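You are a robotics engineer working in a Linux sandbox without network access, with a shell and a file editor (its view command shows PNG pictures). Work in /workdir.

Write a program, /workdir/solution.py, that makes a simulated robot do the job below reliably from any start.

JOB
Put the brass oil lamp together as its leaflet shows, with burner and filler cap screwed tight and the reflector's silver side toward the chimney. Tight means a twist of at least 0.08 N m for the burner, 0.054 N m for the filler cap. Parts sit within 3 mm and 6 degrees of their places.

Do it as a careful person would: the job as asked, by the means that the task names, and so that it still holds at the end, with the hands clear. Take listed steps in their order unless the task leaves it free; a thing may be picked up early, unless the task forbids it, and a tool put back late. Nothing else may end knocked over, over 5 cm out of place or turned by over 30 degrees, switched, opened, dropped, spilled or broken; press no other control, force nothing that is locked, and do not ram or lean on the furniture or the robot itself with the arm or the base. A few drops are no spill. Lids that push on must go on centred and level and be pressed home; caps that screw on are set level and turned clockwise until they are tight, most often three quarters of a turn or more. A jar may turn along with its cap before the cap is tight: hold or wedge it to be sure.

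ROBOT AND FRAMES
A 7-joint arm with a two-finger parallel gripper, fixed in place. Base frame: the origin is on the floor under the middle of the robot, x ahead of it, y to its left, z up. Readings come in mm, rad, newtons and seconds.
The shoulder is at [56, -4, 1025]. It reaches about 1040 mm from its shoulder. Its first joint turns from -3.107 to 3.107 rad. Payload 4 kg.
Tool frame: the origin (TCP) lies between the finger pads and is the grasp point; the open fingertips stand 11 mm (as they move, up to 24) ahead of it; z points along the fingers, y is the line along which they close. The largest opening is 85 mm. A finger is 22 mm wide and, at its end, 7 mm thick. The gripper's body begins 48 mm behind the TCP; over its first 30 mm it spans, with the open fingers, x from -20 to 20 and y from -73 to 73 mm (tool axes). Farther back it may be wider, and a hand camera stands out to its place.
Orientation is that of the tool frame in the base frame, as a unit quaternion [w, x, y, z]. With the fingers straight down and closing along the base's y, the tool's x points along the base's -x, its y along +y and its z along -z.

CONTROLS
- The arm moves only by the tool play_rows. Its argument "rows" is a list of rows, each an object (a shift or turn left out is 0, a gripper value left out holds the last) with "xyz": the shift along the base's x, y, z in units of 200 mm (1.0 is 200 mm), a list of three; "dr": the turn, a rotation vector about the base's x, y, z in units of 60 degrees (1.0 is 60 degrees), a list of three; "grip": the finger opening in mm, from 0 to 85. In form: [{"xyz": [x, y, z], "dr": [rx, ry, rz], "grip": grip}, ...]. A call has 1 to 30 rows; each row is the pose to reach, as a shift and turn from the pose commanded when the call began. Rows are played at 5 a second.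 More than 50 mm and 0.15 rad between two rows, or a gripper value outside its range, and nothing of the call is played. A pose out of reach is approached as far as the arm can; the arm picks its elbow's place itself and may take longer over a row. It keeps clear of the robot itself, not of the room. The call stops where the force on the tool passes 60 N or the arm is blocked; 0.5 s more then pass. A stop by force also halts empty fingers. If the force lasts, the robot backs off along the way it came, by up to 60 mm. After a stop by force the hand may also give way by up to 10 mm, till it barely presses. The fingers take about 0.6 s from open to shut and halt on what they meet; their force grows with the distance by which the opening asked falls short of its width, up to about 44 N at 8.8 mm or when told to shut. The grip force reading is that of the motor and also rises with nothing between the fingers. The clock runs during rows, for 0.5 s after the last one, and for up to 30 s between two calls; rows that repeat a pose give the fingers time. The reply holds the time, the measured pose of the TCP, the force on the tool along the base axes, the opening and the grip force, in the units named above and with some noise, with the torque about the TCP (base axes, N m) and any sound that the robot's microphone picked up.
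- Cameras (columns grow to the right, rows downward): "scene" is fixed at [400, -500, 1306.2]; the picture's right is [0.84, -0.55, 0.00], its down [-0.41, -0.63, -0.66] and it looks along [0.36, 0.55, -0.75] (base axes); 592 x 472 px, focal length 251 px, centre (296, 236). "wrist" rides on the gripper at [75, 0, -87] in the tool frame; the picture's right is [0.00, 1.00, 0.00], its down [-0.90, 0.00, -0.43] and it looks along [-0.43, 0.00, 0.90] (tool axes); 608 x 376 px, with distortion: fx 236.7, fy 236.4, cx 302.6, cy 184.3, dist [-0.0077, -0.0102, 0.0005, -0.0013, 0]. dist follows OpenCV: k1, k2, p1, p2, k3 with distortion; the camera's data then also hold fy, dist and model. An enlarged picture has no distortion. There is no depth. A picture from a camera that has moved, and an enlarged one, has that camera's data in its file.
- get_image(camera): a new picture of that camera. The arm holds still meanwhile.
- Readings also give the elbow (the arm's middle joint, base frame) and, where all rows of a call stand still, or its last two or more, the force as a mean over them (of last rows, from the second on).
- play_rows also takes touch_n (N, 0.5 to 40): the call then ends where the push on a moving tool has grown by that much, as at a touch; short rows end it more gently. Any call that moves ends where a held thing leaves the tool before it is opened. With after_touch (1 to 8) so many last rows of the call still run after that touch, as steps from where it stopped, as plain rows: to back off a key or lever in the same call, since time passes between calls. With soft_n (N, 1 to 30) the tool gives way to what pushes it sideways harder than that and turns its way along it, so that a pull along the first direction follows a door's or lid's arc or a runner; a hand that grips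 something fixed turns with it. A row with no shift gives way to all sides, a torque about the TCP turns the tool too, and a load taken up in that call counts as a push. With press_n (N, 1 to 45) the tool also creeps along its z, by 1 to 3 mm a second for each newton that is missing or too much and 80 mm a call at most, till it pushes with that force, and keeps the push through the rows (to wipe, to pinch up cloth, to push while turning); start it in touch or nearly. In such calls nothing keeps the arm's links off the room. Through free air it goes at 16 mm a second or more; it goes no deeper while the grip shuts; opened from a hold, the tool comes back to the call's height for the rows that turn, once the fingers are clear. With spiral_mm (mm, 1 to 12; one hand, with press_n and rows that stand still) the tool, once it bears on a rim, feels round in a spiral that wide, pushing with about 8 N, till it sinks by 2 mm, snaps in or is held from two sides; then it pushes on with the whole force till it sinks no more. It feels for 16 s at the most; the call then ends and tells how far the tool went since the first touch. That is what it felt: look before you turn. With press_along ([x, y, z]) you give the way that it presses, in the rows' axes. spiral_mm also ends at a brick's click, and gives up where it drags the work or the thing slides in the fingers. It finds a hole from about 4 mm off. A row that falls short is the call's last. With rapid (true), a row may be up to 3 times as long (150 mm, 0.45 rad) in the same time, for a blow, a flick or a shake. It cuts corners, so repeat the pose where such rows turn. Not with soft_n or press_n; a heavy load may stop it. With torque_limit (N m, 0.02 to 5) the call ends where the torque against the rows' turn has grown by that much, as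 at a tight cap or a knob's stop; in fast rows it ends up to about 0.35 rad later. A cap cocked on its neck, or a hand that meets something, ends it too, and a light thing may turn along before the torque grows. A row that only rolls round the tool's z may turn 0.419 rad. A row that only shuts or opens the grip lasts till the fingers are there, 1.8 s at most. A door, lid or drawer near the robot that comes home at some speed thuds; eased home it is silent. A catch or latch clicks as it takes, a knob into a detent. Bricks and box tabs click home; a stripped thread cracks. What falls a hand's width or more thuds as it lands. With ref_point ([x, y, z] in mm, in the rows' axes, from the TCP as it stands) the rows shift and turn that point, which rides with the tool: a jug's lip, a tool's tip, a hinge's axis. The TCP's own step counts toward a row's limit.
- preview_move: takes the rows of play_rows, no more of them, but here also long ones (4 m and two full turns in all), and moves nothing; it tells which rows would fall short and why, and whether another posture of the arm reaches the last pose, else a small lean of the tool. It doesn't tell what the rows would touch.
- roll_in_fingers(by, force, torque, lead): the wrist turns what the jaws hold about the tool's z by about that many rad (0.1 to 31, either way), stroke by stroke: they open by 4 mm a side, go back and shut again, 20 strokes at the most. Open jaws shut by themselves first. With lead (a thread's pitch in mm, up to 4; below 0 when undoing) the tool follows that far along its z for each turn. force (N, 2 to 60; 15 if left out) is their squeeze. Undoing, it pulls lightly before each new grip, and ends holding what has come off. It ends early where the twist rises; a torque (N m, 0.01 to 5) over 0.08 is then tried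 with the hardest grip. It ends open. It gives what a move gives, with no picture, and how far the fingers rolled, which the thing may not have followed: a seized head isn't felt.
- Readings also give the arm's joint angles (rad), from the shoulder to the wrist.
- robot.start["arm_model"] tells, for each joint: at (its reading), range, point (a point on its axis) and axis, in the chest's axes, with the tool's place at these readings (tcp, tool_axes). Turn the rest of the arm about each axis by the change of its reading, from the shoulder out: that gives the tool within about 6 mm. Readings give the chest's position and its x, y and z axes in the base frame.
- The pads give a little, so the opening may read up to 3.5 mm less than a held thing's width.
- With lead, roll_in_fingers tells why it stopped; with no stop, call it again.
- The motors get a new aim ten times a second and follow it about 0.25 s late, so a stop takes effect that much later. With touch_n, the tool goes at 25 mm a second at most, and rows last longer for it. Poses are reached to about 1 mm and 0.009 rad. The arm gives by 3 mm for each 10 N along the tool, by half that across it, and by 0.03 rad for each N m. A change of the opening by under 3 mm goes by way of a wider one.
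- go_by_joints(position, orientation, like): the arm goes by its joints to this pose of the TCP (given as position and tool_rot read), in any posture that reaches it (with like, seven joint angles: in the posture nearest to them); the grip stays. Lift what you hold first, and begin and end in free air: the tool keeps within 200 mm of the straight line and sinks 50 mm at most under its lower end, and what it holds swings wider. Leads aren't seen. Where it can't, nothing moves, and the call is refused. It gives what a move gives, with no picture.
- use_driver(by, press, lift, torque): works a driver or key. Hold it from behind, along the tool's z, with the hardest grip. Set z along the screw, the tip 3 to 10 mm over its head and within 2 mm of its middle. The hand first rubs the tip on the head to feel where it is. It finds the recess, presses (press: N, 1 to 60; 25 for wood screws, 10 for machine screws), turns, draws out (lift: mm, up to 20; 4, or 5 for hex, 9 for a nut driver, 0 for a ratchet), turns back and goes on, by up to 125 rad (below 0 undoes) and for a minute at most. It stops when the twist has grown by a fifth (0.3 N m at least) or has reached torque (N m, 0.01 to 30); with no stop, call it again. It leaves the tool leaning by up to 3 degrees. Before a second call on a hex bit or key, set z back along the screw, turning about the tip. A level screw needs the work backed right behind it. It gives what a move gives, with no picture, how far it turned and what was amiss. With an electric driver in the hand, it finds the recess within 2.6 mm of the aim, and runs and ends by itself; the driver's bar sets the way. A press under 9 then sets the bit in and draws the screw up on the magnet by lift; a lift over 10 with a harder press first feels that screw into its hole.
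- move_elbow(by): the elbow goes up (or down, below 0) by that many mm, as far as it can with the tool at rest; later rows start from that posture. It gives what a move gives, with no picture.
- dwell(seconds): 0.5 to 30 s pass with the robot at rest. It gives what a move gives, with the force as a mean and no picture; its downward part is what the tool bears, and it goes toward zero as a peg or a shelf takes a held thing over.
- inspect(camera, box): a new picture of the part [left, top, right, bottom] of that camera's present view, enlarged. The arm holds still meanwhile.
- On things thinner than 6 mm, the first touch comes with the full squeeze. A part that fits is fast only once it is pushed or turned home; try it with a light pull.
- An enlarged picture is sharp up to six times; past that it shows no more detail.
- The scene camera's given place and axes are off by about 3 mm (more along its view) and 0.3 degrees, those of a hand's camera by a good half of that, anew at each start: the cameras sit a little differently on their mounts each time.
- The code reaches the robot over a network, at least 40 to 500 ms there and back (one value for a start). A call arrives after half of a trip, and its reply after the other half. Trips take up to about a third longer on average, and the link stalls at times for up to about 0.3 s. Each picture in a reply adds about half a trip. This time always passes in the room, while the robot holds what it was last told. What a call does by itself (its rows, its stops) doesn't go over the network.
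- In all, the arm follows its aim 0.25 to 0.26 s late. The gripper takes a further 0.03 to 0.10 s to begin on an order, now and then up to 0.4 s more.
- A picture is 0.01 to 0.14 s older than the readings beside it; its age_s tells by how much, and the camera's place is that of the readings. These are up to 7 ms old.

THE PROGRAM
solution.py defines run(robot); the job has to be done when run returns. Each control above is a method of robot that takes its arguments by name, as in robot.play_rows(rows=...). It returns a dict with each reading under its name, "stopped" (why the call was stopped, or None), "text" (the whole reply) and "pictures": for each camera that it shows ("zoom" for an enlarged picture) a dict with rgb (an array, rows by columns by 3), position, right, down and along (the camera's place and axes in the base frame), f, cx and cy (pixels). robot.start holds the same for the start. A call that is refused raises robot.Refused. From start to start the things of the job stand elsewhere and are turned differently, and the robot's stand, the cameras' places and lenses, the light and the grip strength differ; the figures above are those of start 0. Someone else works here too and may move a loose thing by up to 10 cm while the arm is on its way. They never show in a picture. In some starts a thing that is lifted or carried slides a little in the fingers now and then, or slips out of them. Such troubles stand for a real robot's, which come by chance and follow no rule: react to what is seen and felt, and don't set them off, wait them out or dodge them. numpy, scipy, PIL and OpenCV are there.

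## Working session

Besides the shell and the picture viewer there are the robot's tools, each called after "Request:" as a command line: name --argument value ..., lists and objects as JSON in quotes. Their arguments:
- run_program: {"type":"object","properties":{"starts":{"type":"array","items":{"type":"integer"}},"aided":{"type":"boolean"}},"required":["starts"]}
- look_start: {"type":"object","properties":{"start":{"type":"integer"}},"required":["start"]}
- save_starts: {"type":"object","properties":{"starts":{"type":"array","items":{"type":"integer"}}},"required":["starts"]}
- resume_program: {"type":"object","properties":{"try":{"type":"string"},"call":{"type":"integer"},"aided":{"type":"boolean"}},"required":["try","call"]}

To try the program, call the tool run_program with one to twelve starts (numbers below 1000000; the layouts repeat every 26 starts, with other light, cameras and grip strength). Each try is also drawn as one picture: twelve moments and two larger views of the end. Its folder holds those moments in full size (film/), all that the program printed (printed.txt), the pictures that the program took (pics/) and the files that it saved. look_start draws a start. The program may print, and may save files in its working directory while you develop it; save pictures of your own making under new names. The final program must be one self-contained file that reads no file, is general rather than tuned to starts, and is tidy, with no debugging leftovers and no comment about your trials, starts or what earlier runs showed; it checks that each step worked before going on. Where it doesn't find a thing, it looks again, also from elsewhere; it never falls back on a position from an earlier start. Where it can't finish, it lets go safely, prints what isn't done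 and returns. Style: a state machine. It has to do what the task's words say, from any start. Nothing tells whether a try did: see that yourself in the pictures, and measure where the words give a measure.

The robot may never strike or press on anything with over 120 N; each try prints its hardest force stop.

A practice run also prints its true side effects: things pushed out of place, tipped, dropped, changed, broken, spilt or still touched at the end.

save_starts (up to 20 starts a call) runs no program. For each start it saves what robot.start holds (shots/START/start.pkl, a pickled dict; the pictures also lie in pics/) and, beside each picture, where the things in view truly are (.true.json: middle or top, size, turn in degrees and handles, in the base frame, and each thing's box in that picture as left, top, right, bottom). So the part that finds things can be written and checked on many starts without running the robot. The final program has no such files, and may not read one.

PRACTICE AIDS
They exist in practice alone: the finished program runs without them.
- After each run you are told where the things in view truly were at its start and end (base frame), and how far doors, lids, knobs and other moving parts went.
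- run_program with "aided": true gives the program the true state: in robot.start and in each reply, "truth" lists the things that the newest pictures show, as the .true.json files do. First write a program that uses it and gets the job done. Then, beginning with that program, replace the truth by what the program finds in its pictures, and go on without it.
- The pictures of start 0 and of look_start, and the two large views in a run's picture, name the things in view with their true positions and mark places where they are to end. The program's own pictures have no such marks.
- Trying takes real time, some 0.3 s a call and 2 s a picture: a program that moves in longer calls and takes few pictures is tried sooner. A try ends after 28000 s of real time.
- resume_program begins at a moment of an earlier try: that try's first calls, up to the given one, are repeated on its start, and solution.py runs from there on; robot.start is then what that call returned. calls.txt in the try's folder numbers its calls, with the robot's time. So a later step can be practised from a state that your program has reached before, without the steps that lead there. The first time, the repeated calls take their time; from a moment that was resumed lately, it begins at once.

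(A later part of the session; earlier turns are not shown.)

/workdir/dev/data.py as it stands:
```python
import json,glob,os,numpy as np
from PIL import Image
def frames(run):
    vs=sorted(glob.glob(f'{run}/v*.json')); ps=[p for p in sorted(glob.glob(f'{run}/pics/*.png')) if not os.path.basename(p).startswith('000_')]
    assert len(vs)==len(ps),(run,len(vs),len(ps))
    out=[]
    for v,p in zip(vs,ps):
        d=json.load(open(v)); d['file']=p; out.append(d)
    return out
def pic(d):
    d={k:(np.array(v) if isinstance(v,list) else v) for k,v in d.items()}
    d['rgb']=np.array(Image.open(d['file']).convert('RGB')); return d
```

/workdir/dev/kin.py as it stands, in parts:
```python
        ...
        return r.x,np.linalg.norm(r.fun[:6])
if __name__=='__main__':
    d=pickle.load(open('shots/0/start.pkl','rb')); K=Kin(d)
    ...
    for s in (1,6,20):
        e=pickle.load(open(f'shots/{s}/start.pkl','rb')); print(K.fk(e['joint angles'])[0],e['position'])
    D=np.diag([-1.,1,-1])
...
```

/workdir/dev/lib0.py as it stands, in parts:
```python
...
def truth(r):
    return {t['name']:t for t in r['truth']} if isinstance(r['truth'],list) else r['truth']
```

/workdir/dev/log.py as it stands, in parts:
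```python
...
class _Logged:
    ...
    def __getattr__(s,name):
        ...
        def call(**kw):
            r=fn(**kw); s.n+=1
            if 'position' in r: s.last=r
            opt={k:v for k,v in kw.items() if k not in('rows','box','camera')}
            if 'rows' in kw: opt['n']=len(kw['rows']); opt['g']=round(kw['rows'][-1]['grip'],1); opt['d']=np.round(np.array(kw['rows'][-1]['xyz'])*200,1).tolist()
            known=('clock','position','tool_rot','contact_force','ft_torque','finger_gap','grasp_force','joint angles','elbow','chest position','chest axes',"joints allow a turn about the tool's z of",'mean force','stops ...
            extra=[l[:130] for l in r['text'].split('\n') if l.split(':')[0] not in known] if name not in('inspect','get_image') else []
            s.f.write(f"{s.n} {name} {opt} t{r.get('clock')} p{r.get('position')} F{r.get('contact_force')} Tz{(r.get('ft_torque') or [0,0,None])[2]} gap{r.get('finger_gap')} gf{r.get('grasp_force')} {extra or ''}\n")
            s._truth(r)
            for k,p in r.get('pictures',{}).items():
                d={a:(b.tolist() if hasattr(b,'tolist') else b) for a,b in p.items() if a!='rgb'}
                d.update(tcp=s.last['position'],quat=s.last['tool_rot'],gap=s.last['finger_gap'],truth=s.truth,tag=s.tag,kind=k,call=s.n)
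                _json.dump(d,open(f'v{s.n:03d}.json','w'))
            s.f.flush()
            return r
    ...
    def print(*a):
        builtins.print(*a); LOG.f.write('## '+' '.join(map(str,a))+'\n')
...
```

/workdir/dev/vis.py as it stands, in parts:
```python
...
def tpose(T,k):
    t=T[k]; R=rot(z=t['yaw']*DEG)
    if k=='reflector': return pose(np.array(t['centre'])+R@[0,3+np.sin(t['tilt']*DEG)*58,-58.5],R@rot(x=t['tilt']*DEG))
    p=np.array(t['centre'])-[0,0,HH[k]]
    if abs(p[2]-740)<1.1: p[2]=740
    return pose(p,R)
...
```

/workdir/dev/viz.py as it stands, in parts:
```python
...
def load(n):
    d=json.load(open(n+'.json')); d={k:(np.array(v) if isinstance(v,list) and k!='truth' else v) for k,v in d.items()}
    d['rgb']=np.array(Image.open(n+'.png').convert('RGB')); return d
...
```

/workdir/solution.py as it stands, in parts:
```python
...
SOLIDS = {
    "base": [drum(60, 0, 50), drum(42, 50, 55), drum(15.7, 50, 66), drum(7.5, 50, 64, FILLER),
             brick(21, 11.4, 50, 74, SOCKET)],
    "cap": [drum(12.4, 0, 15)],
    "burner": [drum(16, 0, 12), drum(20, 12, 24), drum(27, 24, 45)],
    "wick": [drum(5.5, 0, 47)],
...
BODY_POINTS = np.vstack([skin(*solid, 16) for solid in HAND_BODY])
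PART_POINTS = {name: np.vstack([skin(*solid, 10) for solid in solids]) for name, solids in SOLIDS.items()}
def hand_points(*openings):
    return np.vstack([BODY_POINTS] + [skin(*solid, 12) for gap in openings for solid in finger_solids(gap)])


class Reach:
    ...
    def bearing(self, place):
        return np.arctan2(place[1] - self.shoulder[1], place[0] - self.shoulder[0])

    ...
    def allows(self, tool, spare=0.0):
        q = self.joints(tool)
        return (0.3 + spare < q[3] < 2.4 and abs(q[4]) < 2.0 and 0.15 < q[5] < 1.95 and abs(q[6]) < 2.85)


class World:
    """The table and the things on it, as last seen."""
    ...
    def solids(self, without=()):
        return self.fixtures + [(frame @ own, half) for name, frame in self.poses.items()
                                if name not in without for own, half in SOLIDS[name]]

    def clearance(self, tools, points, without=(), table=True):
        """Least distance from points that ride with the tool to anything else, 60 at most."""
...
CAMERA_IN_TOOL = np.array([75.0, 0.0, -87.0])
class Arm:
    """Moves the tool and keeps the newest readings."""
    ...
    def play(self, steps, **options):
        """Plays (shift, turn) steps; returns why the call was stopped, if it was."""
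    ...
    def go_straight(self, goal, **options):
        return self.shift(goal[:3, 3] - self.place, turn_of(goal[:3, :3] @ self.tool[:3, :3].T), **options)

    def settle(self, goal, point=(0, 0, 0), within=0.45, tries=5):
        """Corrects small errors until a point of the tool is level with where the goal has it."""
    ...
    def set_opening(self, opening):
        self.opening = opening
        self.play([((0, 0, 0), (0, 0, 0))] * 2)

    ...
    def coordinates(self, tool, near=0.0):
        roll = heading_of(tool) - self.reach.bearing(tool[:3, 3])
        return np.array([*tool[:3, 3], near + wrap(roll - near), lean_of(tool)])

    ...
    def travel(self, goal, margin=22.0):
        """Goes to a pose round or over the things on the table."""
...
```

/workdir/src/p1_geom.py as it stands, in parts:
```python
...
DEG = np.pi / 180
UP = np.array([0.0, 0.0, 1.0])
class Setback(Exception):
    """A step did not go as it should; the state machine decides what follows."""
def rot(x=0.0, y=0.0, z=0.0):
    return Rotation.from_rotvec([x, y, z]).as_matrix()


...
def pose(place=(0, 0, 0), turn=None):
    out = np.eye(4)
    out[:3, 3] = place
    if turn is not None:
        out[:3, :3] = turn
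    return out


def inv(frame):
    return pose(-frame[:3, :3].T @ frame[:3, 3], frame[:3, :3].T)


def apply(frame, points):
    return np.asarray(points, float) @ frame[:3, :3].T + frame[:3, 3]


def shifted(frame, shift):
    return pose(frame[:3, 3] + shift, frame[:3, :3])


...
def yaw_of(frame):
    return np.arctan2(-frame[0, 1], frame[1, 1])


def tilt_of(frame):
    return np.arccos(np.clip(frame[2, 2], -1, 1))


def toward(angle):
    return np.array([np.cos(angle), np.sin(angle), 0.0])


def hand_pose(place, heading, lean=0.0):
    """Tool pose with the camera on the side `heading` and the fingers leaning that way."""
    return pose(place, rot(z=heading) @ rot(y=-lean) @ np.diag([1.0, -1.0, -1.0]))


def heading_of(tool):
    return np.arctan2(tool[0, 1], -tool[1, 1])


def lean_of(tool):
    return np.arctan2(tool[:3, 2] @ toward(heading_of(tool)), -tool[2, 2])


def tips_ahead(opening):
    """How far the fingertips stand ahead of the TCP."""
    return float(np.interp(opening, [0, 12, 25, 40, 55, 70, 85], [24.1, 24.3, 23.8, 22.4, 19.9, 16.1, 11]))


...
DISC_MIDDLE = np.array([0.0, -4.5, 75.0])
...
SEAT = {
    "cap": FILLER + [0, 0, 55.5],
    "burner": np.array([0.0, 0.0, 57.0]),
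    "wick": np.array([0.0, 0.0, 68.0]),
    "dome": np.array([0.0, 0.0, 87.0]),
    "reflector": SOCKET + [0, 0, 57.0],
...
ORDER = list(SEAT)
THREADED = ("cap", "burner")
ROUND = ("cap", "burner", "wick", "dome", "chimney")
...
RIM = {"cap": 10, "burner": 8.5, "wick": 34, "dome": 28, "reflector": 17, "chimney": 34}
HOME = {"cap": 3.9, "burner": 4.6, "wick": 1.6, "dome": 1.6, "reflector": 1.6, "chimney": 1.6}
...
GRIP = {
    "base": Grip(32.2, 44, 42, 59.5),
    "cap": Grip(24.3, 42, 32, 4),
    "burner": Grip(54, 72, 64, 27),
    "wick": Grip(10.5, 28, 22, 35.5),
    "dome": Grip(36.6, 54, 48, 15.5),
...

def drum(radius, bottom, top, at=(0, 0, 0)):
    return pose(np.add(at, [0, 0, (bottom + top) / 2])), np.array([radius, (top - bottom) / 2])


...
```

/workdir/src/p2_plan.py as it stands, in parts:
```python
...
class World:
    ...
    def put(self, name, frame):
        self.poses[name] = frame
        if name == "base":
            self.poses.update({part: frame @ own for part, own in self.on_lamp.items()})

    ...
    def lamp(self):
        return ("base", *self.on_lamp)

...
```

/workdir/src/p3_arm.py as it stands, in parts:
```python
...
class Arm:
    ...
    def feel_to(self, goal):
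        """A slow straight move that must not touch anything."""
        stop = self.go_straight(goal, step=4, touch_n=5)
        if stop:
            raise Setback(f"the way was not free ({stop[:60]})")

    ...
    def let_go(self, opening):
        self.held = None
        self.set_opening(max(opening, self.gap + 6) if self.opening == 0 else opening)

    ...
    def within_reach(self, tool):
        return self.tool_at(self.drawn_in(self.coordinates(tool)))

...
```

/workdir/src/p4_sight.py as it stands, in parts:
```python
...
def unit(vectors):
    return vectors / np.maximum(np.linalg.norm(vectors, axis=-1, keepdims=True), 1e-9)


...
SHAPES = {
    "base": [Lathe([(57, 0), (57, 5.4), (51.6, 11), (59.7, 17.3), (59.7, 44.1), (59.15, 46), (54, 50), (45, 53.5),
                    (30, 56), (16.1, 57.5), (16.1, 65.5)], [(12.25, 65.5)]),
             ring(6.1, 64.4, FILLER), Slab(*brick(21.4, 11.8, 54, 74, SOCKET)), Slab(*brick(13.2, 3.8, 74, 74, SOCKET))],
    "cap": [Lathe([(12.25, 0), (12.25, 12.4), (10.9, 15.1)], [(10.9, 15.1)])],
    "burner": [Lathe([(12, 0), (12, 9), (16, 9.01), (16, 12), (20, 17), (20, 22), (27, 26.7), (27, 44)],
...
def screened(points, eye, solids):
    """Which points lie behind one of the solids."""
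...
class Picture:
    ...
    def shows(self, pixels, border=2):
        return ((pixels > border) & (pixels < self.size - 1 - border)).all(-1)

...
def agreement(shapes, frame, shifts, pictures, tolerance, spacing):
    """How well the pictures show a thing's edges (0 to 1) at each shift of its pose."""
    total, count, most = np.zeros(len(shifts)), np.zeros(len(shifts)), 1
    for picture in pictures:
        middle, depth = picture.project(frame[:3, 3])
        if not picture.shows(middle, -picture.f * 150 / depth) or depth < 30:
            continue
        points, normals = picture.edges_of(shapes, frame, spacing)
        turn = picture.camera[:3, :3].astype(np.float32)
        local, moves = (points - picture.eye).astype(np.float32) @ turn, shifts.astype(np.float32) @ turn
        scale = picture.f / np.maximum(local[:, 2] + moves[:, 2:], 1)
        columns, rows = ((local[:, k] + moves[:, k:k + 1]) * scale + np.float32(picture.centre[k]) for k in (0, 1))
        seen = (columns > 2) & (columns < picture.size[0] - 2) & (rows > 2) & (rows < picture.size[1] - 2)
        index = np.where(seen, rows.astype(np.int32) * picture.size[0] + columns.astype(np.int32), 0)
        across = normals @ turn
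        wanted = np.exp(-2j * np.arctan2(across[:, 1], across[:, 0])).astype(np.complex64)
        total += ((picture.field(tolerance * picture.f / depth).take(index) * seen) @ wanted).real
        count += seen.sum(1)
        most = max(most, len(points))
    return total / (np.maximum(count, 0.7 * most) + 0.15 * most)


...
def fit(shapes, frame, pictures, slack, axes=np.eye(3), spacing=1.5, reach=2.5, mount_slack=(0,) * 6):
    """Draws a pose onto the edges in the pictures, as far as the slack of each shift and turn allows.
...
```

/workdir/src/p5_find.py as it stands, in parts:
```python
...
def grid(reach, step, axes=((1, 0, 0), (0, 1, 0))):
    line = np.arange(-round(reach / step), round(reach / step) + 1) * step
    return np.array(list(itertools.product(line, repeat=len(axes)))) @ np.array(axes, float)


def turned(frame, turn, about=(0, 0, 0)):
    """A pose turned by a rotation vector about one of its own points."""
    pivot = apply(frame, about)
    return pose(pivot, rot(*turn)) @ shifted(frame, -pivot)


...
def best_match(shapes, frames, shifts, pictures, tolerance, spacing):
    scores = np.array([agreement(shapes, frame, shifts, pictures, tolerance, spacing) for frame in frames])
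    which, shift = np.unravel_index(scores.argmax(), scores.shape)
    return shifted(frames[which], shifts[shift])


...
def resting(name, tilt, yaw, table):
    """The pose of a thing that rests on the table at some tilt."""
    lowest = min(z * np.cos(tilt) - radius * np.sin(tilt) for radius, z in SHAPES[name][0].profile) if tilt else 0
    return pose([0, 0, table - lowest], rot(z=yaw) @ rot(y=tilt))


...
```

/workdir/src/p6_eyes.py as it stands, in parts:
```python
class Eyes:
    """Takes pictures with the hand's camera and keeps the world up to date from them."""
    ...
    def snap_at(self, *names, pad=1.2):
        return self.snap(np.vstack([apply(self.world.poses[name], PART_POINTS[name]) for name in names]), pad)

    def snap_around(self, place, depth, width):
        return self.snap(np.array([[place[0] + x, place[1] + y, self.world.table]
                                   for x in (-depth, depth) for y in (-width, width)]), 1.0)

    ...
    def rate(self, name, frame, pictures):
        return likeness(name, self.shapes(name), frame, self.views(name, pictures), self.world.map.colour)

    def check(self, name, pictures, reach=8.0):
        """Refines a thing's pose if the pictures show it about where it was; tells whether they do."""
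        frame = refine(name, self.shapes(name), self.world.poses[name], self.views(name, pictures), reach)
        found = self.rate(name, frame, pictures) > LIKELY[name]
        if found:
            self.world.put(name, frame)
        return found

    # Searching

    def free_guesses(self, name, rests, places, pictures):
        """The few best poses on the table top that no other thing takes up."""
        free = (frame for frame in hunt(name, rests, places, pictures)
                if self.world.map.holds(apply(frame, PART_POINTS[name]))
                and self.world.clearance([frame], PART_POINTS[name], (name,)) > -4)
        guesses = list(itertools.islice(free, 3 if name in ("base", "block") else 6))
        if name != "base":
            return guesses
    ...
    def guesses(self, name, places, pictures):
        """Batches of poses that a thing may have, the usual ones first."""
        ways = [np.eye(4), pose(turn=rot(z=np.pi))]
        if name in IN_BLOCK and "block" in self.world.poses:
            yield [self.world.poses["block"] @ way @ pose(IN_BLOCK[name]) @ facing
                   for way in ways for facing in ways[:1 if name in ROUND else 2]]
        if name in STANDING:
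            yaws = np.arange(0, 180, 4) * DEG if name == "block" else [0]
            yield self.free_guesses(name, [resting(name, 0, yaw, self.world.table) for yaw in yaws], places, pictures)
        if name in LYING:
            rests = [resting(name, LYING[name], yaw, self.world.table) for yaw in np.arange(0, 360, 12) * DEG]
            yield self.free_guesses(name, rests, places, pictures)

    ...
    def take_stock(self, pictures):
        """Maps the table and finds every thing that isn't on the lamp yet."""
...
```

```bash
cd /workdir && python - <<'EOF'
p=open('src/p4_sight.py').read()
p=p.replace('''        if not picture.shows(middle, -picture.f * 150 / depth) or depth < 30:''','''        if not picture.shows(middle, -picture.f * (np.abs(shifts).max() + 90) / depth) or depth < 30:''')
open('src/p4_sight.py','w').write(p)
p=open('src/p6_eyes.py').read()
p=p.replace("np.arange(0, 180, 4) * DEG if","np.arange(0, 180, 6) * DEG if")
p=p.replace('''    # Searching
''','''    def calibrate(self, pictures):
        """Corrects the camera's place on its mount and the table's height from views of the base."""
        frame, views = self.world.poses["base"], self.views("base", pictures)
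        for reach in (4.0, 1.5):
            frame = fit(SHAPES["base"], frame, views, [3, 3, 9, 0, 0, 0.05], spacing=2.0, reach=reach,
                        mount_slack=[2, 2, 3, 0.004, 0.004, 0.004])
        rise = frame[2, 3] - self.world.table
        self.world.table += rise
        self.world.poses = {name: shifted(old, rise * UP) for name, old in self.world.poses.items()}
        self.world.put("base", frame)

    def sight_held(self, picture):
        """Measures where the held part is in the fingers; returns how far it is from where it was taken to be."""
        name, tool = self.arm.held, self.arm.tool
        shapes, views, spacing = SHAPES[name], self.views(name, [picture]), SPACING[name] / 2
        expected, axes = self.world.poses[name], rot(z=heading_of(tool))
        rock, spin = 0.03 * (name in ("wick", "reflector")), 0.03 * (name not in ROUND)
        frame = fit(shapes, expected, views, [2, 1, 0, rock, rock, spin], axes, spacing, reach=2.0)

        pitched = [turned(expected, pitch * axes[:, 1], grip_point(name)) for pitch in np.arange(-12, 13, 3) * DEG]
        slid = best_match(shapes, pitched, grid(26, 1, axes.T[::2]) - 14 * UP, views, 0.8, 2 * spacing)
        slid = fit(shapes, slid, views, [2, 1, 2, rock, 0.05, spin], axes, spacing, reach=2.0)
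        change = inv(frame) @ slid
        differs = np.linalg.norm(change[:3, 3]) > 2.0 or tilt_of(change) > 2.5 * DEG
        ratings = [self.rate(name, candidate, [picture]) for candidate in (frame, slid)]
        if differs and ratings[1] > ratings[0] + 0.04:
            frame = slid
        if max(ratings) < LIKELY[name]:
            raise Setback(f"the {name} can't be made out in the fingers")
        self.arm.in_hand = inv(tool) @ frame
        self.world.put(name, frame)
        return np.linalg.norm((frame - expected)[:3, 3])

    def near_seat(self, name, pictures):
        """The pose of a part that the pictures show on or just above its seat, or None."""
        shapes, views, spacing = SHAPES[name], self.views(name, pictures), SPACING[name] / 2
        leans = np.arange(-4, 5, 2) * DEG if name == "reflector" else [0]
        frames = [self.world.seat(name) @ pose(turn=rot(x=lean)) for lean in leans]
        shifts = np.vstack([grid(3, 1) + height * UP for height in np.arange(-1, RIM[name] + 4)])
        frame = best_match(shapes, frames, shifts, views, 0.8, 2 * spacing)
        rock = 0.03 * (name in ("reflector", "chimney"))
        frame = fit(shapes, frame, views, [1, 1, 2, rock, rock, 0.03 * (name not in ROUND)], spacing=spacing, reach=1.5)
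        return frame if self.rate(name, frame, pictures) > LIKELY[name] else None

    # Searching
''')
open('src/p6_eyes.py','w').write(p)
p=open('src/p1_geom.py').read()
p=p.replace('''

def drum(''','''

def grip_point(name, higher=0.0):
    """The point of a part that lies between the fingertips."""
    return np.array([0.0, DISC_MIDDLE[1] * (name == "reflector"), GRIP[name].tips + higher])


def drum(''',1)
open('src/p1_geom.py','w').write(p)
EOF
cat > src/p7_grasp.py <<'EOF'


# ----------------------------------------------------------------------------- choosing grasps

Grasp = namedtuple("Grasp", "heading lean")
ALL_ROUND = np.arange(0, 360, 15) * DEG
LEANS = np.array([0, 8, -8, 16, -16, 24, -24, 32, -32, 45, -45]) * DEG
STROKE_END = 2.4


def stands_round(name, frame):
    return name != "reflector" and tilt_of(frame) < 20 * DEG


def headings_for(name, frame):
    return ALL_ROUND if stands_round(name, frame) else (0.0, np.pi)


def pitch_in(tool, frame):
    """The angle from a part's axis to the fingers, about the line along which they close."""
    axis = frame[:3, 2] @ tool[:3, :3]
    return np.arctan2(axis[0], -axis[2])


def grasp_pose(name, frame, grasp, table):
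    """The tool's pose for a grasp; unless the part stands and is round, the heading counts from its own."""
    heading = grasp.heading
    if not stands_round(name, frame):
        heading += yaw_of(frame) if name == "reflector" else np.arctan2(frame[1, 2], frame[0, 2])
    pitch = pitch_in(hand_pose((0, 0, 0), heading, grasp.lean), frame)
    tips = hand_pose(apply(frame, grip_point(name, 5 * abs(np.sin(pitch)))), heading, grasp.lean)
    tool = tips @ pose([np.clip(pitch / (2.5 * DEG), -6, 6), 0, -tips_ahead(GRIP[name].width)])
    return shifted(tool, max(0.0, table + 2 - lowest_tip(tool, GRIP[name].width)) * UP)


def lowest_tip(tool, opening):
    return apply(tool, [(x, 0, tips_ahead(opening)) for x in (-11, 11)])[:, 2].min()


def backed_off(tool, name, frame):
    """The tool drawn back along its fingers until they are above a part."""
    top = apply(frame, PART_POINTS[name])[:, 2].max()
    return tool @ pose([0, 0, max(0.0, top + 6 - lowest_tip(tool, GRIP[name].loose)) / tool[2, 2]])


def above_rim(tool, name, more=0.0):
    return shifted(tool, (RIM[name] + 6 + more) * UP)


def clamped(name, in_hand):
    """A part's pose in the tool frame once the flat pads have centred and straightened it."""
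    axis, side = unit(in_hand[:3, 2] * [1, 0, 1]), np.array([0.0, np.copysign(1, in_hand[1, 1]), 0.0])
    turn = np.c_[np.cross(side, axis), side, axis]
    return pose(apply(in_hand, grip_point(name)) * [1, 0, 1] - turn @ grip_point(name), turn)


class Planner:
    """Chooses among grasps and hand poses by reach, clearance and the camera's view."""

    def __init__(self, arm, world):
        self.arm, self.world, self.reach = arm, world, arm.reach

    def reaches(self, *tools, spare=0.0):
        return all(self.reach.allows(tool, spare) for tool in tools)

    def in_view(self, tool, name, without=()):
        points = apply(self.world.poses[name], PART_POINTS[name][::3])
        screens = self.world.solids((name, "chimney", *without))
        return 1 - screened(points, apply(tool, CAMERA_IN_TOOL), screens).mean()

    def roominess(self, tools, cloud, without):
        """The clearance as a merit of up to 14, or None if it is too small."""
        if self.world.clearance(tools, cloud, without) < 1.5:
            return None
        return min(14.0, self.world.clearance(tools, cloud, without, clutter=True))

    def grasp(self, name):
        """The best way to take a part from where it rests, or None."""
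        frame, grip, options = self.world.poses[name], GRIP[name], []
        for grasp in itertools.starmap(Grasp, itertools.product(headings_for(name, frame), LEANS)):
            tool = grasp_pose(name, frame, grasp, self.world.table)
            above, pitch = backed_off(tool, name, frame), abs(pitch_in(tool, frame))
            if pitch < 52 * DEG and self.reaches(tool, above, shifted(tool, 28 * UP)):
                cost = 0.3 * max(pitch, abs(grasp.lean)) / DEG + 0.7 * abs(self.arm.coordinates(tool)[3])
                options.append((cost, grasp, tool, above))
        cloud, best, merit = hand_points(grip.wide, grip.width), None, -np.inf
        for cost, grasp, tool, above in sorted(options, key=lambda option: option[:2]):
            if 24 - cost < merit:
                break
            room = self.roominess([tool, pose((tool + above)[:3, 3] / 2, tool[:3, :3]), above], cloud, (name,) * (name != "base"))
            if room is None or apply(tool, BODY_POINTS)[:, 2].min() < self.world.table + 8:
                continue
            score = room + 10 * self.in_view(shifted(above, 40 * UP), name) - cost
            if score > merit and (name in self.world.lamp() or self.spins(name, clamped(name, inv(tool) @ frame))):
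                best, merit = grasp, score
        return best

    def seated(self, name, in_hand, spin):
        return self.world.seat(name) @ pose(turn=rot(z=spin)) @ inv(in_hand)

    def spins(self, name, in_hand):
        """The turns about its axis with which the arm can bring a held part to its seat and leave it."""
        goals = {spin: self.seated(name, in_hand, spin) for spin in (ALL_ROUND if name in ROUND else [0.0])}
        return [spin for spin, goal in goals.items()
                if self.reaches(goal, above_rim(goal, name), backed_off(goal, name, self.world.seat(name)))]

    def best_spin(self, name, in_hand):
        cloud, best, merit = hand_points(GRIP[name].loose), None, -np.inf
        without = (name, "burner", "wick", "dome") + ("base",) * (name != "cap")
        for spin in self.spins(name, in_hand):
            goal = self.seated(name, in_hand, spin)
            room = self.roominess([goal, above_rim(goal, name)], cloud, without)
            roll = self.arm.coordinates(goal)[3] - STROKE_END * (name in THREADED and abs(lean_of(goal)) < 2 * DEG)
            if room is not None:
                score = room + 10 * self.in_view(above_rim(goal, name, 30), "base", (name, *self.world.lamp())[:4]) - abs(roll)
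                if score > merit:
                    best, merit = spin, score
        return best

    def lookout(self, name, goal):
        """A pose above the seat from which the camera sees both the held part and the lamp."""
        back = self.arm.within_reach(shifted(above_rim(goal, name, 30), -22 * toward(heading_of(goal))))
        if self.world.clearance([back], self.arm.points(), (name,)) > 12:
            return back
        for more in (30, 45, 60, 80):
            over = self.arm.within_reach(above_rim(goal, name, more))
            if self.world.clearance([over], self.arm.points(), (name,)) > 5:
                break
        return over

    def stroke_grasp(self, name):
        """An upright grasp of a threaded part on the lamp, with the wrist wound back."""
        frame, cloud = self.world.poses[name], hand_points(GRIP[name].loose)
        grasps = [Grasp(self.reach.bearing(frame[:3, 3]) + roll, 0.0) for roll in STROKE_END - np.arange(0, 1.5, 0.2)]
        rooms = [self.world.clearance([grasp_pose(name, frame, grasp, self.world.table)], cloud, (name,)) for grasp in grasps]
        return grasps[int(np.argmax(np.minimum(rooms, 3.0)))]

    def vantage(self, name, roll, lean, height):
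        """A free pose for looking down at a thing, the fingers pointing at its top from some height."""
        points = apply(self.world.poses[name], PART_POINTS[name])
        top = np.r_[points.mean(0)[:2], points[:, 2].max()]
        for more in range(0, 160, 20):
            tool = hand_pose(top, self.reach.bearing(top) + roll, lean)
            tool = self.arm.within_reach(tool @ pose([0, 0, (height + more) / tool[2, 2]]))
            if self.world.clearance([tool], self.arm.points()) > 20:
                break
        return tool

    def can_fit(self, name, base, spare=0.0):
        """Whether the arm can put a part on the lamp with its base at this pose."""
        seat = base @ pose(SEAT[name])
        leans = LEANS[:6] if name in ROUND and name not in THREADED else [0.0]
        tools = (grasp_pose(name, seat, Grasp(heading, lean), self.world.table)
                 for lean in leans for heading in headings_for(name, seat))
        return any(self.reaches(above_rim(tool, name, 3), backed_off(tool, name, shifted(seat, 2 * UP)), spare=spare) for tool in tools)

    def pull(self, parts):
        """The shortest free shift of the lamp that brings these parts' seats into reach, or None."""
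        base = self.world.poses["base"]
        inward = self.reach.bearing(base[:3, 3]) + np.pi
        for length, aside in itertools.product(range(6, 160, 3), np.array([0, 20, -20, 40, -40, 60, -60]) * DEG):
            shift = length * toward(inward + aside)
            if all(self.can_fit(part, shifted(base, shift), spare=0.02) for part in parts):
                way = [shifted(base, share * shift) for share in (0.5, 1.0)]
                if self.world.clearance(way, PART_POINTS["base"], self.world.lamp(), clutter=True) > 2:
                    return shift
        return None
EOF
cat > src/p8_job.py <<'EOF'


# ----------------------------------------------------------------------------- the job

State = enum.Enum("State", "SURVEY GAUGE NEXT DRAW_IN LOCATE PICK CARRY INSERT SCREW REGRIP "
                           "RELEASE VERIFY PUT_BACK RECOVER FINISH DONE")

STEPS_PER_PART = 60
MOST_STROKES = 7
TIGHT = 0.2  # N m, well above what either thread asks for


class Job:
    """The state machine. Each state is a method that returns the next state."""

    def __init__(self, robot):
        self.robot = robot
        self.world = World()
        self.arm = Arm(robot, self.world)
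        self.eyes = Eyes(robot, self.arm, self.world)
        self.plan = Planner(self.arm, self.world)
        self.gauged = False
        self.part = None
        self.begin(ORDER[0])

    def begin(self, part):
        self.part, self.steps, self.surveys = part, 0, 0
        self.grasp = self.spin = self.origin = self.trouble = None
        self.misses = self.strokes = 0
        self.tight = False

    def run(self):
        state = State.SURVEY
        while state is not State.DONE:
            self.steps += 1
            if self.steps > STEPS_PER_PART:
                state = State.FINISH
            try:
                state = getattr(self, state.name.lower())()
            except (Setback, self.robot.Refused) as trouble:
                self.trouble = str(trouble)
                state = State.RECOVER

    # Finding things

    def survey(self):
        """Looks over the whole table, from a little elsewhere each time."""
        if self.surveys == 4:
            return State.FINISH
        aside = 45 * toward(2.1 * self.surveys) * bool(self.surveys)
        self.surveys += 1
        self.arm.set_opening(85.0)
        lanes = [-350, -180, -10, 160][::1 if self.arm.place[1] < -95 else -1]
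        pictures = []
        for x, y in [(630, y) for y in lanes] + [(470, y) for y in lanes[::-1]]:
            eye = np.array([x, y, self.world.table + 480]) + aside
            tool = hand_pose((0, 0, 0), 0.0, 15 * DEG)
            self.arm.travel(self.arm.within_reach(shifted(tool, eye - apply(tool, CAMERA_IN_TOOL))))
            pictures.append(self.eyes.snap_around(eye + [40, 0, 0], 200, 290))
        self.eyes.take_stock(pictures)
        for name in ("base", self.part):
            if name not in self.world.poses:
                raise Setback(f"the {name} was not found")
        return State.NEXT if self.gauged else State.GAUGE

    def gauge(self):
        """Looks at the base from several sides, to measure it, the camera and the table."""
        pictures = []
        for roll, lean, height in ((0, 25, 160), (90, 10, 110), (0, 10, 60), (-90, 10, 110)):
            self.arm.travel(self.plan.vantage("base", roll * DEG, lean * DEG, height))
            pictures.append(self.eyes.snap_at("base"))
            if not self.eyes.check("base", pictures[-1:]):
                return self.look_around("base", State.GAUGE)
        self.eyes.calibrate(pictures)
        if min(self.eyes.rate("base", self.world.poses["base"], [picture]) for picture in pictures) < LIKELY["base"]:
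            raise Setback("the views of the base don't agree")
        self.gauged = True
        return State.NEXT

    def look_around(self, name, then):
        """Searches near the place where a thing was, and failing that the whole table."""
        place = self.world.poses[name][:3, 3]
        if self.eyes.find(name, [self.eyes.snap_around(place, 190, 190)], around=place) and (
                np.linalg.norm(self.world.poses[name][:3, 3] - place) > 6):
            return then
        self.trouble = f"the {name} is not where it was"
        return State.PUT_BACK if self.arm.held else State.SURVEY

    def next(self):
        missing = [part for part in ORDER if part not in self.world.on_lamp]
        if not missing:
            return State.FINISH
        if missing[0] != self.part:
            self.begin(missing[0])
        if self.part not in self.world.poses:
            return State.SURVEY
        return State.LOCATE if self.plan.can_fit(self.part, self.world.poses["base"]) else State.DRAW_IN

    # Taking hold

    def tool_for(self, name):
        return grasp_pose(name, self.world.poses[name], self.grasp, self.world.table)

    def hover_over(self, name):
        self.grasp = self.plan.grasp(name)
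        if self.grasp is None:
            raise Setback(f"there is no way to grasp the {name}")
        self.arm.set_opening(GRIP[name].wide)
        above = backed_off(self.tool_for(name), name, self.world.poses[name])
        self.arm.travel(self.arm.within_reach(shifted(above, 40 * UP)))

    def straddle(self, name):
        """Lowers the open fingers round a part."""
        tool = self.tool_for(name)
        above = backed_off(tool, name, self.world.poses[name])
        if np.linalg.norm((above - self.arm.tool)[:3, 3]) > 2:
            self.arm.feel_to(above)
        self.arm.feel_to(tool)
        self.arm.settle(tool, within=0.6)

    def withdraw(self, name):
        """Takes the load off the fingers, opens them and draws them clear of a part."""
        if self.arm.reply["contact_force"][2] > 3:
            self.arm.shift(0.4 * self.arm.reply["contact_force"][2] * UP)
        self.arm.let_go(GRIP[name].loose)
        self.arm.go_straight(backed_off(self.arm.tool, name, self.world.poses[name]), step=10)

    def draw_in(self):
        """Slides the lamp nearer, by its burner or else its neck."""
        handle = "burner" if "burner" in self.world.on_lamp else "base"
        self.hover_over(handle)
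        if not self.eyes.check("base", [self.eyes.snap_at("base")]):
            return self.look_around("base", State.NEXT)
        pull = self.plan.pull(ORDER[ORDER.index(self.part):])
        if pull is None:
            raise Setback("the lamp is out of reach and can't be drawn nearer")
        self.straddle(handle)
        self.arm.grasp(handle)
        before = self.arm.place
        self.arm.shift(pull, step=3, touch_n=20)
        self.world.put("base", shifted(self.world.poses["base"], (self.arm.place - before) * [1, 1, 0]))
        self.withdraw(handle)
        self.arm.travel(self.plan.vantage("base", 0.0, 10 * DEG, 110))
        return State.NEXT if self.eyes.find("base", [self.eyes.snap_at("base", pad=1.5)], self.arm.place) else State.SURVEY

    def locate(self):
        name, before = self.part, self.world.poses[self.part]
        self.hover_over(name)
        if not self.eyes.check(name, [self.eyes.snap_at(name, pad=1.6)]):
            return self.look_around(name, State.LOCATE)
        return State.PICK if np.linalg.norm((self.world.poses[name] - before)[:3, 3]) < 6 else State.LOCATE

    def pick(self):
        name, before = self.part, self.world.poses[self.part]
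        self.straddle(name)
        there = self.eyes.check(name, [self.eyes.snap_at(name, pad=1.4)], reach=4.0)
        if not there or np.linalg.norm(apply(self.world.poses[name], grip_point(name)) - apply(before, grip_point(name))) > 3:
            self.arm.go_straight(backed_off(self.arm.tool, name, before), step=10)
            self.trouble = f"the {name} moved as the hand came down"
            return State.LOCATE
        self.origin, self.misses = self.world.poses[name], 0
        self.arm.grasp(name)
        self.arm.held, self.arm.in_hand = name, clamped(name, inv(self.arm.tool) @ self.origin)
        self.arm.shift(28 * UP, step=7)
        return State.CARRY

    # Fitting

    def carry(self):
        """Brings the part over its seat and measures both it and the lamp from there."""
        name = self.part
        self.spin = self.plan.best_spin(name, self.arm.in_hand)
        if self.spin is None:
            self.trouble = f"the seat of the {name} can't be reached"
            return State.PUT_BACK
        self.arm.travel(self.plan.lookout(name, self.plan.seated(name, self.arm.in_hand, self.spin)), margin=30.0)
        picture, before = self.eyes.snap_at("base", name, pad=1.15), self.world.poses["base"]
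        slid = self.eyes.sight_held(picture)
        if not self.eyes.check("base", [picture]):
            return self.look_around("base", State.CARRY)
        shift = np.linalg.norm((self.world.poses["base"] - before)[:3, 3])
        return State.INSERT if max(slid, shift) < 5 else State.CARRY

    def insert(self):
        """Lowers the part until it touches; where it sits on a rim, circles it lightly until it drops in."""
        name, arm = self.part, self.arm
        goal = self.plan.seated(name, arm.in_hand, self.spin)
        arm.feel_to(above_rim(goal, name))
        arm.settle(above_rim(goal, name), arm.in_hand[:3, 3], within=0.4, tries=6)
        arm.shift((goal[2, 3] - 3 - arm.place[2]) * UP, step=2.0, touch_n=3)
        for radius in (0.7, 1.2, 1.8):
            if HOME[name] < arm.place[2] - goal[2, 3] < RIM[name] + 3:
                circle = [radius * toward(angle) for angle in np.arange(0, 540, 36) * DEG]
                arm.play([(shift, (0, 0, 0)) for shift in circle + [(0, 0, 0)] * 2], press_n=3, press_along=[0, 0, -1])
        if arm.place[2] - goal[2, 3] > HOME[name]:
            raise Setback(f"the {name} did not go in")
        if name not in THREADED:
            return State.RELEASE
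        self.strokes, self.tight = 0, False
        off_axis = np.hypot(*apply(arm.in_hand, grip_point(name))[:2])
        return State.SCREW if abs(lean_of(goal)) < 2 * DEG and off_axis < 1.5 else State.REGRIP

    def screw(self):
        """One clockwise stroke; where the twist rises, small steps until it reads as tight."""
        arm = self.arm
        arm.held = None
        self.strokes += 1
        if arm.shift((0, 0, 0), -(arm.roll + STROKE_END) * UP, turn_step=0.14, rest=0, press_n=8, torque_limit=TIGHT):
            for _ in range(12):
                arm.shift((0, 0, 0), -0.02 * UP, press_n=8)
                if arm.reply["ft_torque"][2] > TIGHT:
                    self.tight = True
                    return State.RELEASE
        return State.REGRIP if self.strokes < MOST_STROKES else State.RELEASE

    def regrip(self):
        name = self.part
        self.withdraw(name)
        self.world.put(name, shifted(self.world.seat(name), 2 * UP))
        self.grasp = self.plan.stroke_grasp(name)
        self.arm.travel(backed_off(self.tool_for(name), name, self.world.poses[name]), margin=4.0)
        if not self.eyes.check("base", [self.eyes.snap_at("base")]):
            raise Setback("the lamp is not where it was")
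        self.world.put(name, shifted(self.world.seat(name), 2 * UP))
        self.straddle(name)
        self.arm.grasp(name)
        return State.SCREW

    def release(self):
        self.withdraw(self.part)
        return State.VERIFY

    def verify(self):
        """Looks from two sides whether the part sits in its place."""
        name, pictures = self.part, []
        self.world.put(name, self.world.seat(name))
        self.arm.set_opening(85.0)
        for roll in np.array([-50, 50]) * DEG * np.copysign(1, -self.arm.roll):
            self.arm.travel(self.plan.vantage(name, roll, 10 * DEG, 60))
            pictures.append(self.eyes.snap_at("base", name))
        frame = self.eyes.near_seat(name, pictures) if self.eyes.check("base", pictures[-1:], reach=12.0) else None
        if frame is None:
            self.trouble = f"the {name} can't be seen on the lamp"
            return State.SURVEY
        self.world.put(name, frame)
        error = inv(self.world.seat(name)) @ frame
        centred = np.hypot(*error[:2, 3]) < 3 and tilt_of(error) < 5.5 * DEG
        if centred and error[2, 3] < 1.6 and (self.tight or name not in THREADED):
            self.world.on_lamp[name] = inv(self.world.poses["base"]) @ frame
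            return State.NEXT
        self.trouble = f"the {name} does not sit right"
        if centred and name in THREADED and error[2, 3] < HOME[name] and self.strokes < MOST_STROKES:
            return State.REGRIP
        return State.LOCATE

    # When something went wrong

    def set_down(self):
        self.arm.shift(-(self.world.poses[self.part][2, 3] - self.world.table + 3) * UP, step=3, touch_n=3)
        self.withdraw(self.part)

    def put_back(self):
        goal = self.origin @ inv(self.arm.in_hand)
        self.arm.travel(self.arm.within_reach(shifted(goal, 45 * UP)), margin=30.0)
        self.arm.feel_to(shifted(goal, 22 * UP))
        self.arm.settle(shifted(goal, 22 * UP), self.arm.in_hand[:3, 3])
        self.set_down()
        return State.SURVEY

    def recover(self):
        """Gets the hand clear, then tries again with the part in hand or looks where it is."""
        name, arm = self.part, self.arm
        self.misses += 1
        if not arm.held:
            arm.let_go(max(GRIP[name].loose, arm.opening))
        arm.go_straight(arm.within_reach(shifted(arm.tool, 25 * UP)), step=8)
        if arm.held:
            return State.CARRY if self.misses < 5 else State.PUT_BACK
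        known = {"base", name} <= set(self.world.poses)
        if known and np.hypot(*(self.world.poses[name] - self.world.seat(name))[:2, 3]) < 30:
            return State.VERIFY
        return State.SURVEY

    def finish(self):
        """Lets go of anything still held, lifts the hand clear and reports."""
        try:
            if self.arm.held:
                self.set_down()
            self.arm.let_go(max(self.arm.opening, self.arm.gap + 8) if self.arm.gap < 75 else 85.0)
            self.arm.travel(self.arm.within_reach(pose([*self.arm.place[:2], self.world.table + 360], self.arm.tool[:3, :3])))
        except (Setback, self.robot.Refused) as trouble:
            print(f"The hand could not be lifted clear: {trouble}.")
        missing = [part for part in ORDER if part not in self.world.on_lamp]
        print(f"Not done: {', '.join(missing)} ({self.trouble})." if missing else "The lamp is assembled.")
        return State.DONE


def run(robot):
    Job(robot).run()
EOF
cat > dev/log2.py <<'EOF'


# ---- development hooks
def _hook():
    import functools
    def rel(name, frame):
        t=LOG.truth.get(name)
        if not t: return ''
        c=np.array(t['centre']); H={'base':37,'cap':7.5,'burner':22.5,'wick':23.5,'dome':17,'chimney':82.5,'block':11,'reflector':58.5}[name]
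        return 'vs truth %s'%np.round(apply(frame,[0,-3*(name=='reflector'),H])-c,1)
    def w(*a): LOG.f.write('## '+' '.join(map(str,a))+'\n'); LOG.f.flush()
    for st in State:
        if st is State.DONE: continue
        def wrap_(fn,st=st):
            def call(self):
                LOG.tag=f'{st.name} {self.part}'; t=_time.process_time(); tr=self.trouble
                if st is State.RECOVER: print('RECOVER',self.part,self.trouble)
                w('STATE',st.name,self.part,self.trouble or '')
                out=fn(self)
                if self.trouble and self.trouble is not tr: print('TROUBLE',st.name,self.trouble,'->',out.name)
                if st is State.INSERT: w('short',round(self.arm.place[2]-self.plan.seated(self.part,self.arm.in_hand,self.spin)[2,3],1))
                if st is State.LOCATE: w('grasp',np.round(np.array(self.grasp)/DEG))
                if st is State.DRAW_IN: print('DRAWN',np.round(self.world.poses['base'][:3,3]))
                if st is State.GAUGE: w('table',round(self.world.table,2),'mount',np.round(self.eyes.mount[:3,3],2))
                if _time.process_time()-t>8: w('cpu',round(_time.process_time()-t))
                return out
            return call
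        setattr(Job,st.name.lower(),wrap_(getattr(Job,st.name.lower())))
    check=Eyes.check
    def _check(self,name,pictures,reach=8.0):
        old=self.world.poses[name]; ok=check(self,name,pictures,reach); F=self.world.poses[name]
        w('check',name,ok,'%.2f'%self.rate(name,F,pictures),np.round(F[:3,3],1),'d',np.round((F-old)[:3,3],1),'yaw %.1f tilt %.1f'%(yaw_of(F)/DEG,tilt_of(F)/DEG),rel(name,F)); return ok
    Eyes.check=_check
    find=Eyes.find
    def _find(self,name,pictures,around=None):
        ok=find(self,name,pictures,around); F=self.world.poses.get(name)
        w('find',name,ok,*(['%.2f'%self.rate(name,F,pictures),np.round(F[:3,3],1),'yaw %.0f tilt %.0f'%(yaw_of(F)/DEG,tilt_of(F)/DEG),rel(name,F)] if ok else []))
        if around is not None and not LOG.tag.startswith('DRAW'): print('SEARCHED',name,ok,np.round(around),np.round(F[:3,3]))
        return ok
    Eyes.find=_find
    sh=Eyes.sight_held
    def _sh(self,picture):
        old=self.arm.in_hand; d=sh(self,picture); n=self.arm.held; h=self.arm.in_hand
        w('held',n,'%.2f'%self.rate(n,self.world.poses[n],[picture]),np.round(h[:3,3],1),'d',np.round((h-old)[:3,3],1),'tilt %.1f'%(tilt_of(inv(old)@h)/DEG),rel(n,self.world.poses[n]))
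        if d>2.5: print('SLID',n,np.round((h-old)[:3,3],1),'tilt %.1f'%(tilt_of(inv(old)@h)/DEG))
        return d
    Eyes.sight_held=_sh
    ns=Eyes.near_seat
    def _ns(self,name,pictures):
        F=ns(self,name,pictures)
        if F is None: w('near_seat',name,None)
        else: e=inv(self.world.seat(name))@F; w('near_seat',name,'%.2f'%self.rate(name,F,pictures),np.round(e[:3,3],1),'tilt %.1f'%(tilt_of(e)/DEG))
        return F
    Eyes.near_seat=_ns
_hook()
EOF
cat > build.sh <<'EOF'
#!/bin/bash
cd /workdir
if [ "$1" = final ]; then cat src/p[1-9]*.py > solution.py; else cat src/p[1-9]*.py dev/log.py dev/log2.py > solution.py; fi
python -m py_compile solution.py && wc -l solution.py
EOF
chmod +x build.sh; ./build.sh; sed -i 's/p\[1-6\]/p[1-8]/' dev/vis.py; ls shots | head -40; python -m pyflakes solution.py 2>&1 | head
```

```text
1616 solution.py
0
1
10
11
12
13
14
15
16
17
18
19
2
20
21
22
23
24
25
3
4
5
6
7
8
9
python3.13: No module named pyflakes
```

```bash
cd /workdir && ls shots/0 shots/0/pics && cat > dev/d5.py <<'EOF'
from vis import *
import pickle,time,types
def truth(s):
    T={}
    for f in glob.glob(f'shots/{s}/**/*.true.json',recursive=True):
        d=json.load(open(f)); d=d['things'] if isinstance(d,dict) else d
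        for t in d:
            if 'size' in t: T[t['name'].split()[-1]]=t
    return T
if __name__=='__main__':
  for s in [int(a) for a in sys.argv[1:]]:
    st=pickle.load(open(f'shots/{s}/start.pkl','rb')); T=truth(s); w=World(); arm=Arm(types.SimpleNamespace(start=st),w); pl=Planner(arm,w); t0=time.time()
    for k in SOLIDS:
        if k in T: w.poses[k]=tpose(T,k)
    line=f'{s:2d}'
    if len(w.poses)<8: print(s,'missing',set(SOLIDS)-set(w.poses)); continue
    if T['burner']['tilt']>30: w.poses['burner']=shifted(resting('burner',LYING['burner'],-80*DEG,740),[*T['burner']['centre'][:2],0])
    for n in ORDER:
        if not pl.can_fit(n,w.poses['base']):
            p=pl.pull(ORDER[ORDER.index(n):]); h='burner' if 'burner' in w.on_lamp else 'base'; line+=f' PULL {np.round(p[:2]) if p is not None else None} {np.round(np.array(pl.grasp(h))/DEG)}'
            if p is not None: w.put('base',shifted(w.poses['base'],p))
        g=pl.grasp(n)
        if g is None: line+=f' | {n} NOGRASP'; continue
        tool=grasp_pose(n,w.poses[n],g,740); ih=clamped(n,inv(tool)@w.poses[n]); room=w.clearance([tool],hand_points(GRIP[n].wide),(n,)); arm.held=n; arm.in_hand=ih; arm.gap=GRIP[n].width
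        sp=pl.best_spin(n,ih)
        if sp is None: line+=f' | {n} NOSPIN'; continue
        goal=pl.seated(n,ih,sp); lo=pl.lookout(n,goal)
        line+=f' | {n[:3]} {arm.coordinates(tool)[3]:.1f} L{g.lean/DEG:.0f} c{room:.0f} >{arm.coordinates(goal)[3]:.1f} {np.linalg.norm((lo-goal)[:2,3]):.0f}'
        arm.held=None; w.on_lamp[n]=pose(SEAT[n]); w.put('base',w.poses['base'])
    print(line,f'{time.time()-t0:.0f}s',flush=True)
EOF
python dev/d5.py $(seq 0 25) 2>&1 | tail -32
```

```text
shots/0:
pics
start.pkl

shots/0/pics:
000_scene.json
000_scene.png
000_scene.true.json
000_wrist.json
000_wrist.png
000_wrist.true.json
 0 | cap -1.3 L-8 c8 >0.0 22 | bur -0.1 L0 c22 >2.4 22 | wic -0.0 L0 c18 >0.1 22 | dom -0.1 L0 c60 >0.1 22 | ref 1.5 L0 c60 >2.1 22 | chi -0.0 L0 c60 >-0.2 22 1s
1 missing {'block'}
 2 | cap -0.4 L16 c16 >-1.7 22 | bur -0.1 L0 c41 >2.5 22 | wic -0.1 L0 c18 >-0.1 22 | dom -0.1 L0 c25 >-0.1 22 PULL [-6.  2.] [315.   0.] | ref 1.4 L0 c60 >1.2 22 | chi -0.0 L0 c60 >0.7 22 2s
3 missing {'block'}
 4 | cap -0.1 L0 c60 >1.1 22 | bur -0.4 L0 c16 >2.4 22 | wic 0.1 L0 c18 >0.1 22 | dom 0.0 L0 c19 >0.1 22 | ref -1.4 L0 c60 >0.2 22 | chi 0.1 L0 c60 >-0.2 0 1s
 5 | cap -0.6 L0 c16 >2.4 22 | bur 0.1 L0 c60 >2.3 22 | wic -0.2 L0 c18 >-0.0 22 | dom 0.1 L0 c29 >-0.0 22 | ref 1.3 L0 c60 >-1.0 22 | chi -0.1 L0 c60 >-0.0 0 1s
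 6 | cap -0.1 L0 c60 >1.0 22 | bur 0.6 L8 c24 >0.0 22 | wic -0.2 L0 c18 >0.0 22 | dom -0.0 L0 c27 >0.3 22 | ref 1.2 L0 c60 >0.4 22 | chi -0.0 L8 c60 >-0.2 22 1s
 7 | cap 0.1 L-8 c14 >0.8 22 | bur -1.4 L-32 c15 >0.1 22 | wic -0.2 L0 c18 >0.1 22 | dom 0.1 L0 c33 >-0.2 22 | ref 1.1 L0 c60 >0.9 22 | chi -0.1 L0 c60 >0.3 22 1s
8 missing {'block'}
9 missing {'block'}
10 missing {'cap'}
11 | cap 1.0 L0 c17 >1.4 22 | bur 0.1 L0 c60 >2.5 22 | wic 0.1 L0 c16 >-0.1 22 | dom 0.0 L0 c60 >-0.1 22 | ref 1.3 L0 c60 >0.7 22 | chi -0.1 L0 c60 >0.2 22 1s
12 | cap 0.4 L0 c15 >1.0 22 | bur -0.1 L0 c40 >2.3 22 | wic -0.0 L0 c18 >-0.0 22 | dom 0.1 L0 c55 >0.2 22 | ref 1.4 L0 c60 >0.3 22 | chi 0.1 L0 c60 >-0.3 22 1s
13 | cap -0.7 L0 c24 >2.8 22 | burner NOGRASP | wic 0.1 L0 c18 >-0.1 22 | dom -0.2 L0 c17 >-0.1 22 | ref -1.5 L0 c60 >-0.2 22 | chi -0.0 L0 c60 >-0.1 22 1s
14 missing {'block'}
15 missing {'block'}
16 | cap -0.1 L0 c60 >2.8 22 | bur -0.1 L0 c40 >2.3 22 | wic -0.1 L0 c18 >-0.1 22 | dom 0.1 L0 c23 >-0.1 22 | ref 1.3 L0 c60 >-0.0 22 | chi -0.1 L0 c60 >0.2 0 1s
17 | cap 0.0 L0 c60 >0.9 22 | bur -0.0 L0 c44 >2.5 22 | wic 0.1 L0 c15 >0.1 22 | dom 0.0 L0 c60 >0.1 22 | ref 1.4 L0 c60 >0.2 22 | chi -0.1 L0 c60 >-0.4 22 1s
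18 | cap 0.0 L0 c60 >1.9 22 | bur -0.1 L0 c17 >2.3 22 | wic 0.1 L0 c18 >-0.0 22 | dom -0.1 L8 c60 >-0.0 22 | ref 1.5 L0 c60 >-2.1 22 | chi -0.0 L0 c60 >-0.0 0 1s
19 | cap -0.1 L0 c60 >1.0 22 | bur 0.1 L0 c29 >2.3 22 | wic -0.1 L0 c18 >-0.0 22 | dom -1.3 L0 c21 >0.2 22 | ref 1.3 L0 c60 >0.3 22 | chi 0.1 L0 c60 >-0.3 22 1s
20 | cap -0.0 L0 c27 >1.8 22 | bur -1.3 L-8 c19 >-0.0 22 | wic 0.1 L0 c18 >-0.0 22 | dom 0.1 L0 c35 >-0.0 22 | ref -1.4 L0 c60 >-2.1 22 | chi 0.0 L0 c60 >0.5 22 1s
21 | cap 0.0 L0 c14 >1.1 22 | bur 0.1 L0 c40 >2.3 22 | wic 0.1 L0 c18 >-0.0 22 | dom -0.3 L0 c22 >-0.0 22 | ref -1.7 L0 c60 >0.2 22 | chi 0.0 L0 c60 >-0.0 0 1s
22 | cap -1.6 L0 c15 >2.8 22 | bur -0.0 L0 c60 >2.3 22 | wic 0.2 L0 c17 >-0.1 22 | dom -0.1 L0 c50 >-0.1 22 | ref 2.0 L0 c60 >0.0 22 | chi -0.1 L0 c60 >0.2 0 1s
23 | cap -0.0 L0 c49 >1.1 22 | bur 0.1 L0 c26 >2.4 22 | wic 0.1 L0 c18 >0.0 22 | dom 0.1 L0 c60 >0.0 22 | ref -1.4 L0 c60 >0.2 22 | chi 0.1 L0 c60 >0.0 0 1s
24 | cap -0.0 L0 c31 >2.3 22 | bur -0.0 L0 c48 >2.5 22 | wic 0.1 L0 c18 >-0.1 22 | dom -1.0 L0 c20 >0.1 22 | ref 1.4 L0 c60 >-1.1 22 | chi -0.1 L0 c60 >0.1 0 1s
25 | cap 0.1 L8 c28 >0.1 22 | bur -0.0 L0 c34 >2.4 22 | wic -0.1 L0 c18 >0.1 22 | dom -0.0 L0 c60 >0.1 22 | ref -1.5 L0 c60 >-0.3 22 | chi 0.1 L0 c60 >0.3 22 1s
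```

```bash
cd /workdir && python - <<'EOF'
p=open('src/p7_grasp.py').read()
p=p.replace('''                cost = 0.3 * max(pitch, abs(grasp.lean)) / DEG + 0.7 * abs(self.arm.coordinates(tool)[3])
''','''                slant = max(pitch, abs(grasp.lean)) / DEG
                cost = 0.3 * slant + 4 * (slant > 5) + 0.7 * abs(self.arm.coordinates(tool)[3])
''')
i=p.index('    def best_spin'); j=p.index('    def lookout')
p=p[:i]+'''    def best_spin(self, name, in_hand):
        cloud, best, merit = hand_points(GRIP[name].loose), None, -np.inf
        below = (name, "base", "burner", "wick", "dome")
        for spin in self.spins(name, in_hand):
            goal = self.seated(name, in_hand, spin)
            room = self.roominess([goal, above_rim(goal, name)], cloud, below)
            if room is None:
                continue
            if name == "cap":
                room += 3 * min(self.world.clearance([goal], cloud, (name,)), 2.0)
            roll = self.arm.coordinates(goal)[3] - STROKE_END * (name in THREADED and abs(lean_of(goal)) < 2 * DEG)
            score = room + 10 * self.in_view(above_rim(goal, name, 30), "base", below + THREADED) - abs(roll)
            if score > merit:
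                best, merit = spin, score
        return best

'''+p[j:]
i=p.index('    def pull(')
p=p[:i]+'''    def pull(self, parts):
        """A short free shift of the lamp that brings these parts' seats into reach, or None."""
        base = self.world.poses["base"]
        inward = self.reach.bearing(base[:3, 3]) + np.pi
        for length, aside in itertools.product(range(2, 160, 2), np.array([0, 20, -20, 40, -40, 60, -60]) * DEG):
            if all(self.can_fit(part, shifted(base, length * toward(inward + aside))) for part in parts):
                shift = (length + np.clip(42 - length, 4, 12)) * toward(inward + aside)
                way = [shifted(base, part * shift) for part in (0.5, 1.0)]
                if self.world.clearance(way, PART_POINTS["base"], self.world.lamp(), clutter=True) > 2:
                    return shift
        return None
'''
p=p.replace("def can_fit(self, name, base, spare=0.0)","def can_fit(self, name, base)").replace(", spare=spare) for tool in tools",") for tool in tools").replace("def reaches(self, *tools, spare=0.0)","def reaches(self, *tools)").replace("self.reach.allows(tool, spare) for tool in tools","self.reach.allows(tool) for tool in tools")
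open('src/p7_grasp.py','w').write(p)
EOF
./build.sh
```

```text
1620 solution.py
```

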